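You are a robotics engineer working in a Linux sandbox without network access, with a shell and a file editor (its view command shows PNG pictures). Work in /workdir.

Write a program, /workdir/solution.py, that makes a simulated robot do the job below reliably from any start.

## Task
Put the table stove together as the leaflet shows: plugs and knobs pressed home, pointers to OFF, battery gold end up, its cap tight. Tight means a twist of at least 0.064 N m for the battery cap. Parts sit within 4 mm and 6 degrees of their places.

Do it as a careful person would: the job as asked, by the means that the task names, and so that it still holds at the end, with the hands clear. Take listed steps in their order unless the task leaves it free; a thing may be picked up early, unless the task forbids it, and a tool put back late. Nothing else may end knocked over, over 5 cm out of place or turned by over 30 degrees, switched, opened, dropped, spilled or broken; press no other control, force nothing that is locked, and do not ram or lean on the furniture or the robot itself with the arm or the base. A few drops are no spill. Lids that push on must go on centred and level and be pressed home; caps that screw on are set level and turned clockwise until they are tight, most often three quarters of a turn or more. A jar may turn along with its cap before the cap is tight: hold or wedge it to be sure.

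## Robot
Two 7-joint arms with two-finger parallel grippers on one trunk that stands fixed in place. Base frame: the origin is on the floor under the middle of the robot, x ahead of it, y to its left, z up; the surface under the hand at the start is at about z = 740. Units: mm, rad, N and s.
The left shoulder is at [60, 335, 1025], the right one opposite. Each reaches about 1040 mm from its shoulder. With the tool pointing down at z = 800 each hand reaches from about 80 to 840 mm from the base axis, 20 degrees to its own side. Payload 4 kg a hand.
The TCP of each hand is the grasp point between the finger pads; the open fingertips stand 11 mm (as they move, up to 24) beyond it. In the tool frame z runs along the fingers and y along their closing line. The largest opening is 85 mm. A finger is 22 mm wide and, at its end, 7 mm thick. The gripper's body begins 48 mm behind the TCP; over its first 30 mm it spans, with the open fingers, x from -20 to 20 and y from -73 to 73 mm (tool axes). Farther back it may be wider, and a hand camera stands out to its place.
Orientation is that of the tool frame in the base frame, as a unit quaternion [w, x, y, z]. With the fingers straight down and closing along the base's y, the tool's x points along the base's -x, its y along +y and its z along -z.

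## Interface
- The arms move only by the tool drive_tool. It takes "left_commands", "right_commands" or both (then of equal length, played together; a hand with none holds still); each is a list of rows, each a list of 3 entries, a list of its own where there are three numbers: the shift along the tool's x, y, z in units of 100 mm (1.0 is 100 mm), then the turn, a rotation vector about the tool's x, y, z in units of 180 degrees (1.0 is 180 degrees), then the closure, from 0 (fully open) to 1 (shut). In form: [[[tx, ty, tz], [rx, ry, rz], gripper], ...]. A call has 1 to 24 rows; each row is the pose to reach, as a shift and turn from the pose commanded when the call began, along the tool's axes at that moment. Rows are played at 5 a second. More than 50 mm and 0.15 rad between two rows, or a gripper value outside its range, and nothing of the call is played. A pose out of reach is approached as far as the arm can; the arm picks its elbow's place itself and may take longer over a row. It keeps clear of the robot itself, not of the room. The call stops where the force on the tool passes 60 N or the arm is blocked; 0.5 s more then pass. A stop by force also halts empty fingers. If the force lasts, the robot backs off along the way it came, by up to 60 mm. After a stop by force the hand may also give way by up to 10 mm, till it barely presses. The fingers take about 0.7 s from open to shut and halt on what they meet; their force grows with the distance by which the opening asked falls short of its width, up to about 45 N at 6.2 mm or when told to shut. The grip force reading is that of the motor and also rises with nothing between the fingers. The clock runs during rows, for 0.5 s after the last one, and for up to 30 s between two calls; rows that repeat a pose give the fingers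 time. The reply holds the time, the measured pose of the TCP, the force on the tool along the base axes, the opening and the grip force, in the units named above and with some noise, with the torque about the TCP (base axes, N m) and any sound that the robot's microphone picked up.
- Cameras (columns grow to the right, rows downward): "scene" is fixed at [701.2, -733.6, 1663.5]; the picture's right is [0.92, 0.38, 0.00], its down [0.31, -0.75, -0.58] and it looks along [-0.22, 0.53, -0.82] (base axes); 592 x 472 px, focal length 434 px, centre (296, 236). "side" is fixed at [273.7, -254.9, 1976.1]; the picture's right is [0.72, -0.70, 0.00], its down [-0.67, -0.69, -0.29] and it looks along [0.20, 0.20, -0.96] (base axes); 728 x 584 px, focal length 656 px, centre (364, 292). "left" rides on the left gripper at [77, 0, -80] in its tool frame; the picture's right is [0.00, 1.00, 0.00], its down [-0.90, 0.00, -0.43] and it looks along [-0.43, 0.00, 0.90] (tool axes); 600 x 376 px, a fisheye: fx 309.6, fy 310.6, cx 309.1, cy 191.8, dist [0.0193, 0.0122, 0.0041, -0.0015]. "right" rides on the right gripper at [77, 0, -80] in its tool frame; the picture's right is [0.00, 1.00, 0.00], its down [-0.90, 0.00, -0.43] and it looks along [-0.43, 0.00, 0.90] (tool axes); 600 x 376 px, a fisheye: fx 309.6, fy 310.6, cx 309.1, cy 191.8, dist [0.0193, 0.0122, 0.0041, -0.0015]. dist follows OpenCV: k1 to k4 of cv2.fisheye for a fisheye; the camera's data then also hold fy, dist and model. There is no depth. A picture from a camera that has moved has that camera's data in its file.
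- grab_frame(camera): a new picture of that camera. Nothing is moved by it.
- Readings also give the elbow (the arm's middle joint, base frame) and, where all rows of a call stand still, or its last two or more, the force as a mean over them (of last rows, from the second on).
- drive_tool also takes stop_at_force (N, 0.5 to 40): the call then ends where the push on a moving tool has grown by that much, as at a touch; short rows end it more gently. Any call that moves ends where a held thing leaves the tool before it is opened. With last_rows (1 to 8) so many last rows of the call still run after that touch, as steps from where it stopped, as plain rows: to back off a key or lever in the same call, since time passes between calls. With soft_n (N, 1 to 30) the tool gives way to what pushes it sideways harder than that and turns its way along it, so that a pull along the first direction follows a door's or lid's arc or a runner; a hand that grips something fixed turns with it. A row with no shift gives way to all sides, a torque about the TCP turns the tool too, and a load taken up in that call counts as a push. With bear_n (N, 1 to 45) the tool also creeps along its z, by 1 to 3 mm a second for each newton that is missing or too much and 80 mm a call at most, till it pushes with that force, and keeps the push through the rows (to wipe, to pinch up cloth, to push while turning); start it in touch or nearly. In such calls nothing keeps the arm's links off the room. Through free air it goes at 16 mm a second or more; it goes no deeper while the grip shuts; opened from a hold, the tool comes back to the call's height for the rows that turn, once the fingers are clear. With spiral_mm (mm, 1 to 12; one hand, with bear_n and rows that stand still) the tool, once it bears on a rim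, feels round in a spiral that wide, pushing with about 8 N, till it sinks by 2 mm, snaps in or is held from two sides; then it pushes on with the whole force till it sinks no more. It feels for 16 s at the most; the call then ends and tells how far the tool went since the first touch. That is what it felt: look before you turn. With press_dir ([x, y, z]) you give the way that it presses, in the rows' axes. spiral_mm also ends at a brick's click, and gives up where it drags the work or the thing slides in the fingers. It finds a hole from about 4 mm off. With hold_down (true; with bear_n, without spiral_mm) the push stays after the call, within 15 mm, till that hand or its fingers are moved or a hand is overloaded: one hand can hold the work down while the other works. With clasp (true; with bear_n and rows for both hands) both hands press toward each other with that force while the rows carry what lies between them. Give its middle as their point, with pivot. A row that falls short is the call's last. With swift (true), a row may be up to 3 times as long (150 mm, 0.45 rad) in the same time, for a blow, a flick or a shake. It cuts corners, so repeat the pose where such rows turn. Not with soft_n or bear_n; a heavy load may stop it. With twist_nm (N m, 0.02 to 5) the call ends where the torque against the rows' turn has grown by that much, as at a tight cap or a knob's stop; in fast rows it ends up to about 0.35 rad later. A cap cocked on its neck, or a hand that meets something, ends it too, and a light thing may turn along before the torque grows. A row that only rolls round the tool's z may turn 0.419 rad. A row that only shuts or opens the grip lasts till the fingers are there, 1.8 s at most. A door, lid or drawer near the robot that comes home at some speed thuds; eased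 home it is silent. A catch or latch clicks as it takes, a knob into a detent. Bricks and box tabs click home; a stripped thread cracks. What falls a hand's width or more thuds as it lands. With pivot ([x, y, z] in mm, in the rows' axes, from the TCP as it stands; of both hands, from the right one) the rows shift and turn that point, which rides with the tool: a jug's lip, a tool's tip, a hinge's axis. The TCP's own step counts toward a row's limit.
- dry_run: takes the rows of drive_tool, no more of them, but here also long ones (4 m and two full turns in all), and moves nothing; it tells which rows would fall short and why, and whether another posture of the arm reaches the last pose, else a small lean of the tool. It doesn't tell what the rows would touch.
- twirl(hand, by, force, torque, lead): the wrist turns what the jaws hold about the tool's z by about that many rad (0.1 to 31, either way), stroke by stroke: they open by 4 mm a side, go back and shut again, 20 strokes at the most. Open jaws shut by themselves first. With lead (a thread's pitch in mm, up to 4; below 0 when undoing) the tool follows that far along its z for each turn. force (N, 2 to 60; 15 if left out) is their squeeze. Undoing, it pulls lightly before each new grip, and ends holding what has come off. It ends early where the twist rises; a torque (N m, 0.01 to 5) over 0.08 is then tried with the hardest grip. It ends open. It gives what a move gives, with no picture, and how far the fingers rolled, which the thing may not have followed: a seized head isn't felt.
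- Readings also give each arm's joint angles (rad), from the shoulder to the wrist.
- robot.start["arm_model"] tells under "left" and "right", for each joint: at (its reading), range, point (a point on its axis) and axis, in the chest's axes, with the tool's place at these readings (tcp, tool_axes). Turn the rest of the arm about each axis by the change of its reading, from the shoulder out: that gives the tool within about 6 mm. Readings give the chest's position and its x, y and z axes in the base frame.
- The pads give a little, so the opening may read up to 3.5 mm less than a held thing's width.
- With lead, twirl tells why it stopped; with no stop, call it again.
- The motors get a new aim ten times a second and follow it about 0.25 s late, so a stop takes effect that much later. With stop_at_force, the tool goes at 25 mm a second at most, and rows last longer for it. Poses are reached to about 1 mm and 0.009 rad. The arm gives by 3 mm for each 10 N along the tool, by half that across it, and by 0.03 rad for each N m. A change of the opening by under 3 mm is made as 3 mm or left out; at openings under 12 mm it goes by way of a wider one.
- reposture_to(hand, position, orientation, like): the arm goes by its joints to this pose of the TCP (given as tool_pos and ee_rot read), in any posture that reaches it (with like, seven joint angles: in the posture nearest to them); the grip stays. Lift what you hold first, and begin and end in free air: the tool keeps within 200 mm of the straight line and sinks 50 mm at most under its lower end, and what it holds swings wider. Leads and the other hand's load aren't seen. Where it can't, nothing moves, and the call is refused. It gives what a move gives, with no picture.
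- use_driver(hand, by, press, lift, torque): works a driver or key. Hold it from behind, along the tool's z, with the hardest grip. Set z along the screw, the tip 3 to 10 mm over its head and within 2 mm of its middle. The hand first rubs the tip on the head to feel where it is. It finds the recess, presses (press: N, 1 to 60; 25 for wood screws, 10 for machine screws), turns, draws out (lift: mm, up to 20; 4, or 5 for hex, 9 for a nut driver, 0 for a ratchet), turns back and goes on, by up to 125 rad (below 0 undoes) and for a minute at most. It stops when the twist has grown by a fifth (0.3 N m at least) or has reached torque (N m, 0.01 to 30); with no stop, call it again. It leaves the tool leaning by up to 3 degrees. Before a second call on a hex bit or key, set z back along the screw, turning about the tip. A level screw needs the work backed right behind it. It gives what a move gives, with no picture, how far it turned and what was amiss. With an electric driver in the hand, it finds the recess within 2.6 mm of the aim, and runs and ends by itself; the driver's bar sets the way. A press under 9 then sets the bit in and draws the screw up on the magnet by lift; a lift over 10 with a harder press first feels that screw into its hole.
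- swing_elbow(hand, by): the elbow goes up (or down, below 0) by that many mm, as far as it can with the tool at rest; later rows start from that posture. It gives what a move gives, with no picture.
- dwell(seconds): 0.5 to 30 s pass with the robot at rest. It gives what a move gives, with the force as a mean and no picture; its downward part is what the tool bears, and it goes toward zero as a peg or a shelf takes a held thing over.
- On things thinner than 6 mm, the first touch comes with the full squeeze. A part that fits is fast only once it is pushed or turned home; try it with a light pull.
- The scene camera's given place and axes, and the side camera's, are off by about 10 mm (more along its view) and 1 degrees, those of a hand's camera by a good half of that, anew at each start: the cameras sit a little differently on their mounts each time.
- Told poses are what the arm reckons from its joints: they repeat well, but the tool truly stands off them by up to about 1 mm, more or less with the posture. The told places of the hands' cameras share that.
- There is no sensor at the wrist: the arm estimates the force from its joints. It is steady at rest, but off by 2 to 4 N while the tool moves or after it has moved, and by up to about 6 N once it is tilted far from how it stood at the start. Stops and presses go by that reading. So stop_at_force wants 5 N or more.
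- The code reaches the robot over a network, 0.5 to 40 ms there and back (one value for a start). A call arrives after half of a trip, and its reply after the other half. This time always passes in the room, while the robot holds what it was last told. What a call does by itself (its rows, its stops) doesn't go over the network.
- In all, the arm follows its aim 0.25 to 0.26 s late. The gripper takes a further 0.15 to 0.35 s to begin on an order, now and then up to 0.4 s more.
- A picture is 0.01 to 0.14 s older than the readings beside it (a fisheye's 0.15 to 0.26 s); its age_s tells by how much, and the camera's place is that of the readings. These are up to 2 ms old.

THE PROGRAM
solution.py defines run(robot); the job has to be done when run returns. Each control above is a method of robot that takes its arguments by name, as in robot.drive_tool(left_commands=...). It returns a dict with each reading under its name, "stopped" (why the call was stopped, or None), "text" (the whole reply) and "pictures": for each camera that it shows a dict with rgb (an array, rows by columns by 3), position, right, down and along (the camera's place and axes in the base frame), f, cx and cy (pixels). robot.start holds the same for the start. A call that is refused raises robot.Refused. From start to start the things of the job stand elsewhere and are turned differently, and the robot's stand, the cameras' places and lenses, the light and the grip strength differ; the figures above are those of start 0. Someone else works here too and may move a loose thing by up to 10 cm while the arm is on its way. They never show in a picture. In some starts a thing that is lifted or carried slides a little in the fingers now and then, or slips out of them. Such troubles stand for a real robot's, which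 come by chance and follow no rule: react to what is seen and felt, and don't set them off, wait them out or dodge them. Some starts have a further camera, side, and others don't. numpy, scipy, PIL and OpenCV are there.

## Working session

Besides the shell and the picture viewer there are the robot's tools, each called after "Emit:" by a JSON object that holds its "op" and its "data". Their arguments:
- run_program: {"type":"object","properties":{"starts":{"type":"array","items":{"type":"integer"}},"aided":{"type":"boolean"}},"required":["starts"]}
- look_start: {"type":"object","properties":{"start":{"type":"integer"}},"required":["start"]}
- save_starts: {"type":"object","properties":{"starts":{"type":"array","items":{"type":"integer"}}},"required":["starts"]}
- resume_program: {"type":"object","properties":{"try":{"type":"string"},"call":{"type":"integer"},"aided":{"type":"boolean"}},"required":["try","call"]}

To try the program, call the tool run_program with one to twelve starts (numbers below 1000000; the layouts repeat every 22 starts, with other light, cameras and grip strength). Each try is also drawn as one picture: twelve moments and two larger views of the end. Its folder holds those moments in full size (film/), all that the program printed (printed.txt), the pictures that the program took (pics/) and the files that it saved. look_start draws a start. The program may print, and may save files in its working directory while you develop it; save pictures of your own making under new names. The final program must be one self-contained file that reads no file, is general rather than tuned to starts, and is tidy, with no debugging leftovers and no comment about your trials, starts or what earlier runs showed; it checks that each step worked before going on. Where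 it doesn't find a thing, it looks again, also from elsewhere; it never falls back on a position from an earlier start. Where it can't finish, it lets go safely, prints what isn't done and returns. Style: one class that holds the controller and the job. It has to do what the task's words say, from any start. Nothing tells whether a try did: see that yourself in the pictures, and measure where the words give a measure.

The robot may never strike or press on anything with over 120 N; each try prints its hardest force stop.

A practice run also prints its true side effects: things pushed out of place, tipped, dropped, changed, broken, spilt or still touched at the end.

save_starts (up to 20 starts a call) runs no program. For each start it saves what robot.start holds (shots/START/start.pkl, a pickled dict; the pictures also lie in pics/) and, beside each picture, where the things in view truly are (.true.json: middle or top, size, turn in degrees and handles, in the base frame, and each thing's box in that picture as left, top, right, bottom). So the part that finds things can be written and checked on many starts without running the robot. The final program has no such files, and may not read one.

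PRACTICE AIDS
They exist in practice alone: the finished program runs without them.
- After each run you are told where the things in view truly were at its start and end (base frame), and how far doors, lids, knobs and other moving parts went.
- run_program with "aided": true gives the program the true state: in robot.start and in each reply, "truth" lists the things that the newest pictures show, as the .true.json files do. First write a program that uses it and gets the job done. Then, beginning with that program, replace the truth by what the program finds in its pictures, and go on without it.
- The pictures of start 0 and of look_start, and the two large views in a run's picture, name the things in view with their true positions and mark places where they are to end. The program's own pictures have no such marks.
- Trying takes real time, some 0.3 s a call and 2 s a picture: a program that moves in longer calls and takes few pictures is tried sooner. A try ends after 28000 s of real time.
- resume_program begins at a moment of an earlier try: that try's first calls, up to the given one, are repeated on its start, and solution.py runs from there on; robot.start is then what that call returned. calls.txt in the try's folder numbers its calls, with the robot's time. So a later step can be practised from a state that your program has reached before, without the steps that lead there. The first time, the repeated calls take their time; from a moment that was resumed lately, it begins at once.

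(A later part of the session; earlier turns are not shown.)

```bash
cd /workdir; wc -l src/*.py; cat dev/mk.sh dev/mkslip.sh
```

```text
   28 src/a_head.py
  193 src/b_geo.py
  113 src/c_kinds.py
  215 src/d_find.py
  150 src/e_plan.py
  241 src/f_fallen.py
  274 src/g_ctrl.py
  124 src/h_rescue.py
  329 src/i_job.py
 1667 total
#!/bin/bash
# mk.sh [final]
cd /workdir; if [ "$1" = final ]; then cat src/[a-z]_*.py > solution.py; else cat src/[a-z]_*.py dev/tail.py > solution.py; fi; python -c "import solution" && wc -l solution.py
#!/bin/bash
# mkslip.sh SEED "{'':.25,...}" : whole job with injected drops
cd /workdir; dev/mk.sh; echo "SEED,CHANCE=$1,$2" >> solution.py; cat dev/x_slip.py >> solution.py; python -c "import solution"
```

```bash
cd /workdir; cat src/a_*.py src/b_*.py src/c_*.py
```

```text
"""Puts the table stove together as its leaflet shows.

The hand cameras survey the table and are calibrated on the fingers and the stove. Each part is found by
fitting its outline, looked at again before it is taken and above its seat, set down by feel, and checked.
Lengths are in mm, angles in rad, forces in N.
"""
from collections import Counter
from contextlib import suppress
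from itertools import product
from types import SimpleNamespace as Record

import cv2
import numpy as np
from scipy.spatial.transform import Rotation

TABLE = 740.0
TOP = TABLE + 62.0                      # the stove's top
UP = np.array([0.0, 0.0, 1.0])
SIDE = {"left": 1, "right": -1}
CAMERA = np.array([77.0, 0.0, -80.0])  # in the tool's frame
SHOULDER = {hand: np.array([60.0, 330.0 * side, 1025.0]) for hand, side in SIDE.items()}

# Log RGB to lightness, warmth and redness; a tone weighs these to tell a thing from what lies round it.
TONES = np.array([[1 / 3, 1, 1], [1 / 3, 0, -1], [1 / 3, -1, 0]], np.float32)
DARK, BLACK, LIGHT, WARM = (-1.0, 0.0, 0.0), (-1.0, -1.2, 0.0), (1.0, 0.0, 0.0), (0.0, 1.0, 0.0)
GREY, PALE, GOLD, ANY = (0.0, -3.0, 0.0), (0.8, -2.0, 0.0), (0.5, 1.0, 0.0), (0.0, 0.0, 0.0)
RED = (0.0, -0.4, 1.0)


# ---------------------------------------------------------------- geometry

def wrap(angle, period=2 * np.pi):
    return (angle + period / 2) % period - period / 2


def heading(vector):
    return np.arctan2(vector[1], vector[0])


def unit(vector):
    return vector / (np.linalg.norm(vector, axis=-1, keepdims=True) + 1e-9)


def level(angle):
    """The level unit vector(s) of that heading."""
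    return np.stack([np.cos(angle), np.sin(angle), np.zeros_like(angle)], -1)


def about_z(angle):
    c, s = np.cos(angle), np.sin(angle)
    return np.array([[c, -s, 0], [s, c, 0], [0, 0, 1]])


def placed(points, pose):
    """Points of a thing's own frame, when it stands at pose (x, y, z of its foot, yaw)."""
    return np.asarray(points, float) @ about_z(pose[3]).T + pose[:3]


def tool_axes(turn):
    """Tool axes for (heading of the camera's side, lean toward that side, lean across it)."""
    down = about_z(turn[0]) * [1, -1, -1]
    return down @ Rotation.from_rotvec([turn[2], turn[1], 0]).as_matrix()


def turn_of(axes):
    """The heading and leans that give these tool axes."""
    _, _, z, w = Rotation.from_matrix(axes * [1, -1, -1]).as_quat()
    bearing = wrap(2 * np.arctan2(z, w))
    roll, pitch, _ = Rotation.from_matrix(tool_axes((bearing, 0, 0)).T @ axes).as_rotvec()
    return np.array([bearing, pitch, roll])


def fingertip(opening):
    """How far the fingertips stand beyond the TCP."""
    return np.sqrt(56.0 ** 2 - (opening / 2 - 6.5) ** 2) - 31.8


def solve(residuals, x, scale):
    """One Gauss-Newton step that gives little weight to residuals beyond scale."""
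    r = residuals(x)
    jac = np.stack([(residuals(x + 1e-3 * e) - r) / 1e-3 for e in np.eye(len(x))], 1)
    step = np.zeros(len(x))
    for _ in range(8):
        weighted = jac.T / (1 + ((r + jac @ step) / scale) ** 2)
        step = -np.linalg.solve(weighted @ jac + 1e-2 * np.eye(len(x)), weighted @ r)
    return x + step


# ---------------------------------------------------------------- cameras

def camera_axes(picture):
    return np.array([picture["right"], picture["down"], picture["along"]], float)


def make_view(picture, hand, tcp, tool, opening, lever):
    """A hand camera's picture with its geometry and the part of it that the fingers leave free.
    lever: from the TCP to the camera, in the camera's axes."""
    axes = camera_axes(picture)
    view = Record(hand=hand, tcp=tcp, tool=tool, opening=opening,
                  colour=cv2.GaussianBlur(picture["rgb"].astype(np.float32), (0, 0), 0.7) + 16,
                  focal=np.array([picture["f"], picture["fy"]]), centre=np.array([picture["cx"], picture["cy"]]),
                  dist=np.r_[np.array(picture["dist"])[::-1], 1.0], told_place=tcp + lever @ axes, told_axes=axes)
    return mask_fingers(mounted(view, np.zeros(6)), margin=12)


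def mounted(view, mount, offset=0.0):
    """The view with its camera shifted (mm) and turned (0.01 rad) on its mount."""
    axes = Rotation.from_rotvec(mount[3:] / 100).as_matrix() @ view.told_axes
    return Record(**{**vars(view), "axes": axes, "place": view.told_place + mount[:3] @ view.told_axes + offset})


def project(view, points):
    local = (points - view.place) @ view.axes.T
    radius = np.hypot(local[..., 0], local[..., 1]) + 1e-9
    angle = np.minimum(np.arctan2(radius, local[..., 2]), 1.5)
    return view.centre + view.focal * local[..., :2] * (angle * np.polyval(view.dist, angle ** 2) / radius)[..., None]


def sample(image, pixels):
    """Values of an image at a 2-D array of pixels; 0 outside it."""
    return cv2.remap(image, pixels.astype(np.float32), None, cv2.INTER_LINEAR)


def masked(view, solids):
    """The view without the pixels that these convex solids (arrays of corners) cover."""
    free = view.free.copy()
    for corners in solids:
        cv2.fillConvexPoly(free, cv2.convexHull(project(view, corners).astype(np.int32)), 0)
    return Record(**{**vars(view), "free": free})


def box_points(xs, ys, zs):
    return np.stack(np.meshgrid(xs, ys, zs), -1).reshape(-1, 3).astype(float)


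def mask_fingers(view, margin=1.0):
    view.free = np.zeros(view.colour.shape[:2], np.float32)
    view.free[3:-3, 3:-3] = 1
    inner, tip = view.opening / 2 - margin, fingertip(view.opening) + margin
    finger = box_points([-11 - margin, 11 + margin], [inner, inner + 8 + 2 * margin], [tip - 45, tip])
    links = box_points([-16 - margin, 16 + margin], [inner, inner + 45], [-70, tip - 36])
    return masked(view, [solid * [1, side, 1] @ view.tool.T + view.tcp
                         for solid in (finger, links) for side in (1, -1)])


# ---------------------------------------------------------------- outlines
# An outline is an array of rows: point, tangent and tone. Seen from above, its inside is on the tangent's left.

def edges(points, tangents, tone):
    return np.hstack(np.broadcast_arrays(points, tangents, np.array([tone])))


def line(start, end, tone, count=6):
    start, span = np.array(start, float), np.subtract(end, start)
    return edges(start + (np.arange(count)[:, None] + 0.5) / count * span, unit(span), tone)


def rectangle(x0, x1, y0, y1, z, tone, pitch=5.0):
    corners = np.array([[x0, y0, z], [x1, y0, z], [x1, y1, z], [x0, y1, z]])
    return np.vstack([line(a, b, tone, int(np.ceil(np.linalg.norm(b - a) / pitch)))
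                      for a, b in zip(corners, np.roll(corners, -1, 0))])


def circle(radius, z, tone):
    """A level circle; with a negative radius it is a hole, and the tone lies round it."""
    angles = np.linspace(0, 2 * np.pi, int(20 + abs(radius) / 2), endpoint=False)
    return edges(abs(radius) * level(angles) + z * UP, np.sign(radius) * level(angles + np.pi / 2), tone)


def facing(rim, eye):
    """For each point of a circle, whether an upright wall there faces the eye."""
    return ((eye - rim[:, :3]) * np.cross(rim[:, 3:6], UP)).sum(1) > 0


def flanks(radius, z0, z1, tone, eye):
    """The two straight sides of an upright cylinder's silhouette."""
    away = np.hypot(eye[0], eye[1])
    count = int((z1 - z0) * away / np.linalg.norm(eye) / 2) if away > radius else 0
    half = np.arccos(radius / max(away, radius))
    a, b = radius * level(heading(eye) + half), radius * level(heading(eye) - half)
    return np.vstack([line(a + z0 * UP, a + z1 * UP, tone, count), line(b + z1 * UP, b + z0 * UP, tone, count)])


def drum(radius, z0, z1, tone, eye):
    """The silhouette of an upright cylinder."""
    foot, top = circle(radius, z0, tone), circle(radius, z1, tone)
    return np.vstack([foot[facing(foot, eye)], top[~facing(top, eye)], flanks(radius, z0, z1, tone, eye)])


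def moved(outline, pose):
    return np.hstack([placed(outline[:, :3], pose), outline[:, 3:6] @ about_z(pose[3]).T, outline[:, 6:]])


def seen_from(view, pose):
    """The camera's place in the frame of a thing at that pose."""
    return (view.place - pose[:3]) @ about_z(pose[3])


def match(view, outline, reach):
    """Looks across each outline point, reach pixels each way, for an edge of its tone."""
    pixels = project(view, outline[:, :3])
    along = project(view, outline[:, :3] + 0.1 * outline[:, 3:6]) - pixels
    inward = unit(along[:, ::-1] * [1, -1])
    steps = np.arange(-reach - 1.5, reach + 1.6, 0.5)
    across = pixels[:, None] + inward[:, None] * steps[:, None]
    colour = sample(view.colour, across) + 1
    change = (colour[:, 4:] - colour[:, :-4]) / colour.mean(1, keepdims=True) @ TONES
    tone = outline[:, None, 6:]
    rise = np.where(tone.any(2), (change * tone).sum(2), np.linalg.norm(change * [1.5, 2.0, 0.0], axis=2))
    middle, steps = rise[:, 1:-1], steps[3:-3]
    peaks = np.clip(middle, 0, None) * (middle >= rise[:, :-2]) * (middle >= rise[:, 2:])
    rows, best = np.arange(len(pixels)), np.argmax(peaks * np.exp(-0.5 * (steps / reach) ** 2), 1)
    before, at, after = rise[rows, best], rise[rows, best + 1], rise[rows, best + 2]
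    offset = steps[best] + 0.25 * np.clip((before - after) / (before - 2 * at + after - 1e-6), -1, 1)
    visible = sample(view.free, across).min(1) > 0.99
    return Record(pixels=pixels + inward * offset[:, None], inward=inward, offset=offset, visible=visible,
                  weight=visible * np.clip((peaks[rows, best] - 0.04) / 0.12, 0, 1))


def misfit(view, points, found):
    return found.weight * ((project(view, points) - found.pixels) * found.inward).sum(1)


# ---------------------------------------------------------------- the stove and its parts

def bore(radius, z0, z1, tone, eye):
    """What is seen of the edge of a shallow hole right through a thing of that tone."""
    foot, top = circle(-radius, z0, tone), circle(-radius, z1, tone)
    return np.vstack([foot[facing(foot, eye)], top[~facing(top, eye)]])


def head_outline(radius):
    hole = circle(11.3, 23, DARK)
    return lambda eye: [drum(radius, 11.5, 23, WARM, eye), hole[facing(hole, eye)][::2]]


def rest_outline(eye):
    prong = np.vstack([line([40, -3, 60], [76, -3, 60], DARK), line([76, 3, 60], [40, 3, 60], DARK)])
    prongs = np.vstack([moved(prong, [0, 0, 0, np.pi / 4 + k * np.pi / 2]) for k in range(4)])
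    prongs[:, 2] = np.where(facing(prongs, eye), 54, 64)
    return [drum(84, 0, 7, DARK, eye), bore(77, 0, 7, DARK, eye), prongs]


def ring_outline(eye):
    top = circle(21, 7, ANY)
    return [top[~facing(top, eye)], circle(-11.5, 7, ANY)]


def knob_outline(eye):
    return [drum(18, 0, 12, BLACK, eye), rectangle(1, 15, -1.7, 1.7, 28, LIGHT, pitch=1.7)]


def block_outline(eye):
    return [rectangle(-20, 20, -60, 60, 20, ANY, pitch=7), moved(circle(8.2, 20, DARK), [0, -40, 0, 0])]


def kind(radius, height, outline, hole=0.0, look=None, period=None, width=None, tips=None):
    """look: class, band of radii and height by which it shows from above. period: of its yaw, if that matters.
    width: between the jaws. tips: height of the fingertips over its foot when it is held."""
    return Record(radius=radius, height=height, outline=outline, hole=hole, look=look, period=period,
                  width=width or 2 * radius, tips=tips)


KINDS = {
    "jet": kind(8.5, 15, lambda eye: [drum(8.5, 0, 15, WARM, eye)]),
    "hole": kind(4.9, 0, lambda eye: [circle(4.9, 0, DARK)]),
    "collar": kind(10.6, 6, lambda eye: [drum(10.6, 0, 5.5, DARK, eye)]),
    "stem": kind(3, 15, lambda eye: [drum(2.8, 7, 14.5, GOLD, eye)]),
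    "tube": kind(10.6, 36, lambda eye: [drum(10.6, 0, 36, DARK, eye)]),
    "block": kind(63, 20, block_outline, look=("red", 0, 20, 20), period=2 * np.pi),
    "throat": kind(19, 28, lambda eye: [circle(18.8, 28, ANY), circle(-15.6, 28, PALE)],
                   look=("grey", 14, 19, 28), tips=10),
    "spark plug": kind(4, 50, lambda eye: [drum(4, 0, 44, ANY, eye)], tips=31),
    "drip tray": kind(75, 13, lambda eye: [circle(75, 13, GREY), circle(71, 13, ANY), circle(-50, 1, GREY)], hole=50,
                      look=("grey", 50, 75, 8), width=4.4, tips=5.5),
    "big head": kind(35, 23, head_outline(35), look=("warm", 11, 35, 21), tips=10),
    "small head": kind(27, 23, head_outline(27), look=("warm", 11, 27, 21), tips=10),
    "big cap": kind(34, 13, lambda eye: [drum(34, 6.3, 13, BLACK, eye)], look=("dark", 0, 34, 11), tips=7.5),
    "small cap": kind(26, 13, lambda eye: [drum(26, 6.3, 13, BLACK, eye)], look=("dark", 0, 26, 11), tips=7.5),
    "simmer cap": kind(14, 18, lambda eye: [drum(14, 10, 18, WARM, eye)], look=("warm", 0, 14, 16), tips=11),
    "pan rest": kind(84, 64, rest_outline, hole=77, look=("dark", 77, 84, 4), period=np.pi / 2, width=6, tips=49),
    "chrome ring": kind(23, 7, ring_outline, look=("grey", 12, 22, 7), tips=-0.5),
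    "knob": kind(18, 28, knob_outline, look=("dark", 0, 18, 10), period=2 * np.pi, width=12, tips=14.5),
    "battery": kind(7, 50, lambda eye: [drum(7, 0, 49, WARM, eye)], look=("warm", 0, 7, 25), tips=38),
    "battery cap": kind(15, 16, lambda eye: [drum(15, 0, 16, BLACK, eye)], look=("dark", 0, 15, 10), tips=4),
}

# Places on the stove's top, in its frame: x away from the robot, y to the left.
STOVE_HALF = np.array([130.0, 230.0])
FITTINGS = [("jet", 30, 120), ("jet", 30, -120), ("hole", 72, 120), ("hole", 72, -120),
            ("collar", -98, 45), ("collar", -98, -45), ("stem", -98, 45), ("stem", -98, -45), ("tube", -95, -180)]
BLOCK_HALF = np.array([20.0, 60.0])
PLUGS_IN_BLOCK = [(0, 40, 5), (0, 0, 5)]
THREAD = 5.7                            # how far the battery cap goes down as it is screwed on


def step(name, x, y, seat, entry, onto):
    """seat: height of the part's foot over the stove's top when it is home. entry: where it first meets its seat."""
    return Record(name=name, place=np.array([x, y, seat], float), entry=TOP + entry, onto=onto)


LEAFLET = [
    step("throat", 30, 120, 0, 15, "jet"), step("throat", 30, -120, 0, 15, "jet"),
    step("spark plug", 72, -120, -18, 0, "hole"), step("spark plug", 72, 120, -18, 0, "hole"),
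    step("drip tray", 30, 120, 0, 4, "throat"), step("drip tray", 30, -120, 0, 4, "throat"),
    step("big head", 30, 120, 17, 28, "throat"), step("small head", 30, -120, 17, 28, "throat"),
    step("big cap", 30, 120, 34, 40, "big head"), step("small cap", 30, -120, 34, 40, "small head"),
    step("simmer cap", 30, 120, 37, 47, "big cap"),
    step("pan rest", 30, 120, 0, 13, "big cap"), step("pan rest", 30, -120, 0, 13, "small cap"),
    step("chrome ring", -98, -45, 0, 5.5, "collar"), step("chrome ring", -98, 45, 0, 5.5, "collar"),
    step("knob", -98, 45, 7, 15, "stem"), step("knob", -98, -45, 7, 15, "stem"),
    step("battery", -95, -180, -18, 36, "tube"),
    step("battery cap", -95, -180, 30, 36, "tube"),
]


def hull(name):
    """Corners of a solid that encloses a thing."""
    return np.vstack([circle(KINDS[name].radius + 2, z, ANY)[:, :3] for z in (0, KINDS[name].height)])


def stove_outline(eye):
    rim = rectangle(-STOVE_HALF[0], STOVE_HALF[0], -STOVE_HALF[1], STOVE_HALF[1], 0, GREY, pitch=15)
    return [rim] + [moved(piece, [x, y, 0, 0]) for name, x, y in FITTINGS
                    for piece in KINDS[name].outline(eye - [x, y, 0])]


def finger_outline(view):
    tip, halves = fingertip(view.opening), []
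    for side in (1, -1):
        y = side * view.opening / 2
        half = np.vstack([line([9, y, tip], [-9, y, tip], DARK, 8), line([-11, y, tip - 2], [-11, y, tip - 30], DARK, 10)])
        halves.append(edges(half[:, :3] @ view.tool.T + view.tcp, side * half[:, 3:6] @ view.tool.T, DARK))
    return np.vstack(halves)
```

```bash
cd /workdir; cat src/f_*.py
```

```text
# ---------------------------------------------------------------- parts that have fallen
# A fallen part is a set of cylinders (radius, z0, z1) on one axis; a negative radius is a hole.
# Guesses of how it lies are rows of six: the middle of its first cylinder, and its axis.

def body(tone, cylinders, marks=(), mark_tone=ANY, leans=()):
    """marks: further cylinders or end rims that tell its ends apart; without any it is taken to be right side up.
    leans: tilts at which it can rest, other than on an end or on its side."""
    return Record(tone=tone, cylinders=cylinders, marks=list(marks), mark_tone=mark_tone,
                  middle=np.mean(cylinders[0][1:]), rests=[0, np.pi, np.pi / 2, *leans] if marks else [0])


BODIES = {
    "throat": body(GREY, [(19, 0, 28)], [(19, 28, 28), (15.6, 28, 28), (9.8, 16, 16), (19, 0, 0), (9.8, 0, 0)]),
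    "spark plug": body(PALE, [(4, 0, 44)], [(0.9, 45.5, 49.5), (4, 44, 44), (4, 0, 0)]),
    "drip tray": body(GREY, [(75, 13, 13), (-50, 0, 1)]),
    "big head": body(WARM, [(35, 11.5, 23)], [(14.5, 0, 0), (11, 23, 23)]),
    "small head": body(WARM, [(27, 11.5, 23)], [(14.5, 0, 0), (11, 23, 23)]),
    "big cap": body(BLACK, [(34, 6.3, 13)], [(10, 0, 0)]),
    "small cap": body(BLACK, [(26, 6.3, 13)], [(10, 0, 0)]),
    "simmer cap": body(WARM, [(14, 10, 18)], [(5, 0, 0), (14, 10, 10), (14, 18, 18)], leans=[0.75]),
    "pan rest": body(DARK, [(84, 0, 7), (-77, 0, 7)]),
    "chrome ring": body(GREY, [(23, 0, 7), (-11.5, 0, 7)]),
    "knob": body(BLACK, [(18, 0, 12)], [(3.2, 0, 0), (18, 0, 0), (18, 12, 12), (6, 22, 28)], leans=[2.2]),
    "battery": body(WARM, [(7, 0, 49)], [(7, 0, 36)], RED),
    "battery cap": body(BLACK, [(15, 0, 16)], [(12, 0, 0)]),
}


def silhouette(view, feet, axes, radius, z0, z1):
    """For a cylinder on each of many axes: points round its silhouette, and steps of a pixel out of it.
    The second half of the points lies opposite the first."""
    rays = feet + axes * (z0 + z1) / 2 - view.place
    across = unit(np.cross(axes, rays))
    along = unit(np.cross(rays, across))
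    frontal = (axes * unit(rays)).sum(-1, keepdims=True)
    heights = np.linspace(z0, z1, int((z1 - z0) / min(radius ** 2 / 3, 5)) + 2)[1:-1]
    half = np.r_[np.arange(0.5, 8) * np.pi / 8, 0 * heights]
    angles, z = np.r_[half, half + np.pi][:, None], np.r_[[z1] * 8, heights, [z0] * 8, heights][:, None]
    spokes = np.cos(angles) * across + np.sin(angles) * np.sign(frontal) * np.cross(axes, across)
    outward = unit(np.cos(angles) * (np.abs(frontal) + 0.01) * across + np.sin(angles) * along)
    return feet + z * axes + radius * spokes, outward * np.linalg.norm(rays, axis=-1, keepdims=True) / view.focal[0]


def edge_rise(view, guesses, shape, cylinder, tone, gap):
    """How clearly (up to 1) the picture changes across each guess's silhouette of a cylinder, and not along it,
    within gap pixels to either side; and which of these points are in sight."""
    axes = guesses[:, None, 3:]
    points, outward = silhouette(view, guesses[:, None, :3] - shape.middle * axes, axes, *cylinder)
    pixels = project(view, points)
    out = gap * unit(project(view, points + outward) - pixels)
    across, along = [np.log((sample(view.colour, pixels - to) + 1) / (sample(view.colour, pixels + to) + 1)) @ TONES
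                     for to in (out, out[..., ::-1] * [1, -1])]
    sizes = np.linalg.norm(np.array([across, along]) * np.float32([1.5, 2, 2]), axis=-1)
    rise = np.tanh(np.maximum(sizes[0] - sizes[1], 0) / (0.09 if shape.tone == PALE else 0.2))
    if any(tone):
        rise = rise * (0.4 + 0.6 * np.tanh(3 * (across @ tone + 0.07) / (sizes[0] + 0.1)))
    seen = sample(view.free, pixels) > np.where(points[..., 2] > TOP - 2, 0.49, 0.99)
    opposite = np.roll(np.where(seen, rise, 1), rise.shape[1] // 2, 1)
    return np.minimum(rise, opposite + 0.25), seen


def contrast(views, shape, guesses, gap):
    """How well the views bear out each guess's silhouette."""
    rises, seen = map(np.hstack, zip(*[edge_rise(view, guesses, shape, cylinder, shape.tone, gap)
                                       for view in views for cylinder in shape.cylinders]))
    return (rises * seen).sum(1) / np.maximum(seen.sum(1), 0.6 * seen.shape[1])


def mark_evidence(view, shape, guesses, gap):
    """How far the marks speak for each guess; a rim counts, for or against, only where its end faces the camera."""
    toward, evidence = (unit(view.place - guesses[:, :3]) * guesses[:, 3:]).sum(1), 0.0
    for radius, z0, z1 in shape.marks:
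        rise, seen = edge_rise(view, guesses, shape, (radius, z0, z1), shape.mark_tone, gap + 0.3)
        shown = np.clip(np.sign(z0 - shape.middle) * toward / 0.3, 0, 1) if z0 == z1 else 1
        evidence = evidence + shown * ((rise - 0.3) * seen).mean(1)
    return 0.4 * evidence


def body_points(shape, guesses):
    """Points on a part's cylinders and axis, for each guess."""
    axes = guesses[:, None, 3:]
    across = unit(np.cross(axes, UP + [1e-3, 0, 0]))
    spokes = np.cos(ALL_ROUND[::2, None]) * across + np.sin(ALL_ROUND[::2, None]) * np.cross(axes, across)
    rims = [radius * spokes + (z - shape.middle) * axes for radius, *ends in shape.cylinders + shape.marks for z in set(ends)]
    radius, z0, z1 = shape.cylinders[0]
    keel = np.linspace(z0 - shape.middle, z1 - shape.middle, 9)[:, None] * axes + radius * np.cross(axes, across)
    return guesses[:, None, :3] + np.hstack(rims + [keel])


def sunk(heights, points):
    """How deep each set of points lies in a height map; below 0 it is in the air."""
    return (heights[cells(points)] - points[..., 2]).max(-1)


def implausibility(bounds, shape, guesses):
    """A cost for guesses that lie inside known things or rest on nothing."""
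    points = body_points(shape, guesses)
    return np.clip(np.maximum(sunk(bounds[0], points), -sunk(bounds[1], points)) - 2, 0, 10) / 40


def guess_pose(views, name, bounds, place, tilt=None, earlier=()):
    """The guess round a place, resting at that tilt if one is given, that agrees best with the views, and how well.
    bounds: the least and the most that the height of known things may be.
    earlier: views from before the fall, for a wide and rough search; what they show as well counts for little."""
    shape, dice, close = BODIES[name], np.random.default_rng(0), not earlier
    spread, count = 25 if close else 52, 24000 if close and tilt is None else 8000
    axes = unit(dice.normal(size=(count, 3)) * dice.choice([[0, 0, 1], [1, 1, 0], [1, 1, 0], [1, 1, 1]], count))
    guesses = np.c_[place[:2] + dice.uniform(-spread, spread, (count, 2)), np.zeros(count), axes]
    if not shape.marks:
        guesses[:, 3:] = unit(axes + 1.2 * UP)
    guesses[:, 2] = sunk(bounds[0], body_points(shape, guesses))
    size = np.repeat([1, max(KINDS[name].radius, KINDS[name].height / 2)], 3)
    for shift in np.geomspace(4, 0.5, 8):
        if tilt is not None:
            guesses[:, 3:] = np.sin(tilt) * level(heading(guesses[:, 3:].T)) + np.cos(tilt) * UP
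            guesses[:, 2] += sunk(bounds[0], body_points(shape, guesses))
        scores = contrast(views, shape, guesses, 0.7 + 0.6 * shift) - implausibility(bounds, shape, guesses)
        if close:
            scores += np.mean([mark_evidence(view, shape, guesses, 0.7 + 0.6 * shift) for view in views], 0)
        else:
            scores -= 0.6 * contrast(earlier, shape, guesses, 0.7 + 0.6 * shift)
        best = guesses[np.argsort(-scores)[:int(8 * shift)]]
        guesses = np.vstack([best, dice.choice(best, count // 20) + shift * dice.normal(size=(count // 20, 6)) / size / 2])
        guesses[:, 3:] = unit(guesses[:, 3:])
    return best[0], scores.max()


def likely_places(views, earlier, name, bounds, table, near):
    """Places where a fallen part may be, the likeliest first; near is where it was last, if that is known."""
    found = []
    for tile in GRID[25::50, 25::50][table[25::50, 25::50]]:
        now, then = [clearest(some, name, np.r_[tile[:2], TABLE, 0], 3, 0.15) for some in (views, earlier)]
        guess, score = guess_pose(now, name, bounds, tile, earlier=then)
        doubt = 0 if near is None else min(np.hypot(*(guess[:2] - near[:2])) / 1500, 0.25)
        if score > 0.2 and table[cells(guess)]:
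            found.append((doubt - score, guess[:3]))
    places = []
    for _, place in sorted(found, key=lambda entry: entry[0]):
        if all(np.hypot(*(place - other)[:2]) > 25 for other in places):
            places.append(place)
    return places[:6]


def best_shift(view, shape, guess):
    """Each view is a little off by itself: the shift of a guess that suits it best, and the merit there."""
    shifts = np.c_[box_points(*[np.linspace(-2.4, 2.4, 17)] * 2, [0]), np.zeros((17 * 17, 3))]
    merits = contrast([view], shape, guess + shifts, 1) + mark_evidence(view, shape, guess + shifts, 1)
    return np.r_[shifts[np.argmax(merits), :2], merits.max()]


def make_out(views, name, bounds, place):
    """How a fallen part lies near that place: its foot and axes, and how well the views agree.
    A free fit competes with the ways in which the part can rest, and a level or free one with its reverse."""
    shape, results = BODIES[name], []
    for tilt in None, *shape.rests:
        guess, _ = guess_pose(views, name, bounds, place, tilt)
        for way in [np.sign(guess[5])] if not shape.marks else (1, -1) if tilt in (None, np.pi / 2) else [1]:
            option = np.r_[guess[:3], way * guess[3:]][None]
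            *shift, merit = np.mean([best_shift(view, shape, option) for view in views], 0)
            option[:, :2] += shift
            results.append((merit - 0.1 * (tilt is None) - implausibility(bounds, shape, option)[0], option[0]))
    score, guess = max(results, key=lambda result: result[0])
    foot = guess[:3] - shape.middle * guess[3:]
    axes = Rotation.from_euler("ZY", [heading(guess[3:]), np.arccos(guess[5])]).as_matrix()
    if KINDS[name].period and guess[5] > 0.5:
        own_views = [Record(**{**vars(view), "place": (view.place - foot) @ axes, "axes": view.axes @ axes})
                     for view in views]
        axes = axes @ about_z(examine(own_views, name, np.zeros(4))[0][3])
    return Record(name=name, foot=foot, axes=axes, score=score)


def round_grip(name, height, pitch):
    """A grip across a part's first cylinder, at that height on it."""
    width = 2 * BODIES[name].cylinders[0][0]
    return Record(lean=(pitch, 0), width=width,
                  offset=height * UP + (10 - fingertip(width)) * tool_axes((0, pitch, 0))[:, 2])


def rescue_grips(name):
    """Grips on a fallen part, each with the grip as it is when the part is set down, and whether it is handed over.
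    A grip that neither stands it up nor suits a handover still brings it to where there is more room."""
    if KINDS[name].hole:
        yield from ((grip, grip, False) for grip in grips(name))
        return
    length = KINDS[name].height
    for height in (11, 17, 27, 37) if length > 40 else [BODIES[name].middle]:
        for pitch in wrap(ALL_ROUND):
            grip, stands = round_grip(name, height, pitch), -0.6 < pitch < 0.8
            handed = height < 20 and abs(pitch) > 1.5 and not -2.5 < pitch < -2
            grip.cost = abs(pitch) if stands else 3 if handed else 8
            yield grip, grip if stands else round_grip(name, 36, wrap(pitch - 0.1, np.pi / 2) + 0.1), handed
    if name in ("throat", "battery"):                   # from end to end
        along = tool_axes((0, 0, np.pi / 2))[:, 2]
        grip = Record(lean=(0, np.pi / 2), width=length, offset=length / 2 * UP + (7 - fingertip(length)) * along, cost=9)
        yield grip, Record(lean=(0, 0), width=length, offset=40 * UP), False


def plan_rescue(part, heights, missed):
    """The hand and pose that take a fallen part with the most room, and the way out from there.
    The hand is raised where that clears it of what the part lies on. missed: plans that came to nothing."""
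    layers, best = with_margins(heights), Record(cost=np.inf)
    for (grip, down, handed), play in product(rescue_grips(part.name), (12, 6)):
        points = hand_points(grip.width + play)
        for bearing in bearings(part.name, 0)[0] if KINDS[part.name].hole else ALL_ROUND:
            tcp, turn = stance(grip, np.zeros(3), bearing)
            tcp, axes = part.foot + part.axes @ tcp, part.axes @ tool_axes(turn)
            if axes[2, 2] > -0.66:
                continue
            closing, turn = part.axes @ level(bearing + np.pi / 2) if KINDS[part.name].hole else axes[:, 1], turn_of(axes)
            away = unit(UP - closing[2] * closing)
            lacks = np.maximum([shortfall(layer, points, tcp, turn) for layer in layers], 0)
            lift = lacks[0] if lacks[0] < 9 + 4 * abs(axes[2, 0]) else None
            cost = grip.cost + 3 * np.hypot(*turn[1:]) + lacks @ [0.3, 0.04, 0.02] + 10 * (lift is None) - play / 4
            tcp += away * (max(TABLE - (points @ axes[2]).min() - tcp[2], 0) if lift is None else lift)
            cost += 4 * sum(np.allclose(tcp, plan.tcp, atol=6) and np.allclose(turn, plan.turn, atol=0.4) for plan in missed)
            for hand in SIDE:
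                if cost + strain(hand, tcp, turn) < best.cost:
                    best = Record(cost=cost + strain(hand, tcp, turn), hand=hand, tcp=tcp, turn=turn, away=away,
                                  grip=grip, down=down, handed=handed, opening=grip.width + play)
    return best


def meeting(giver, pitch):
    """The turns at which two hands meet with crossed jaws, the second along the axis of the part that the
    first holds at that pitch."""
    ahead, inward = level(0.0), level(-SIDE[giver] * np.pi / 2)
    both, camera = (-UP, ahead) if pitch > -2.3 else (ahead, UP)
    c, s = np.cos(pitch / 2), abs(np.sin(pitch / 2))
    hands = (np.sign(pitch) * (c * inward - s * both), c * both + s * inward), (camera, c * both - s * inward)
    return [turn_of(np.c_[x, np.cross(z, x), z]) for x, z in hands]


def free_spot(hand, name, heights, table):
    """The place on the table with the most room for a part, in easy reach of a hand."""
    room = CELL * cv2.distanceTransform((table & (heights == TABLE)).astype(np.uint8), cv2.DIST_L2, 5)
    reach = np.linalg.norm((GRID - SHOULDER[hand])[..., :2], axis=-1)
    handy = (np.abs(reach - 490) < 160) & (GRID[..., 0] > 300) & (SIDE[hand] * GRID[..., 1] > -100)
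    merit = (np.minimum(room, KINDS[name].radius + 70) - 0.02 * np.abs(reach - 490)) * handy
    return np.r_[peaks(merit, 1, 0)[0], TABLE]
```

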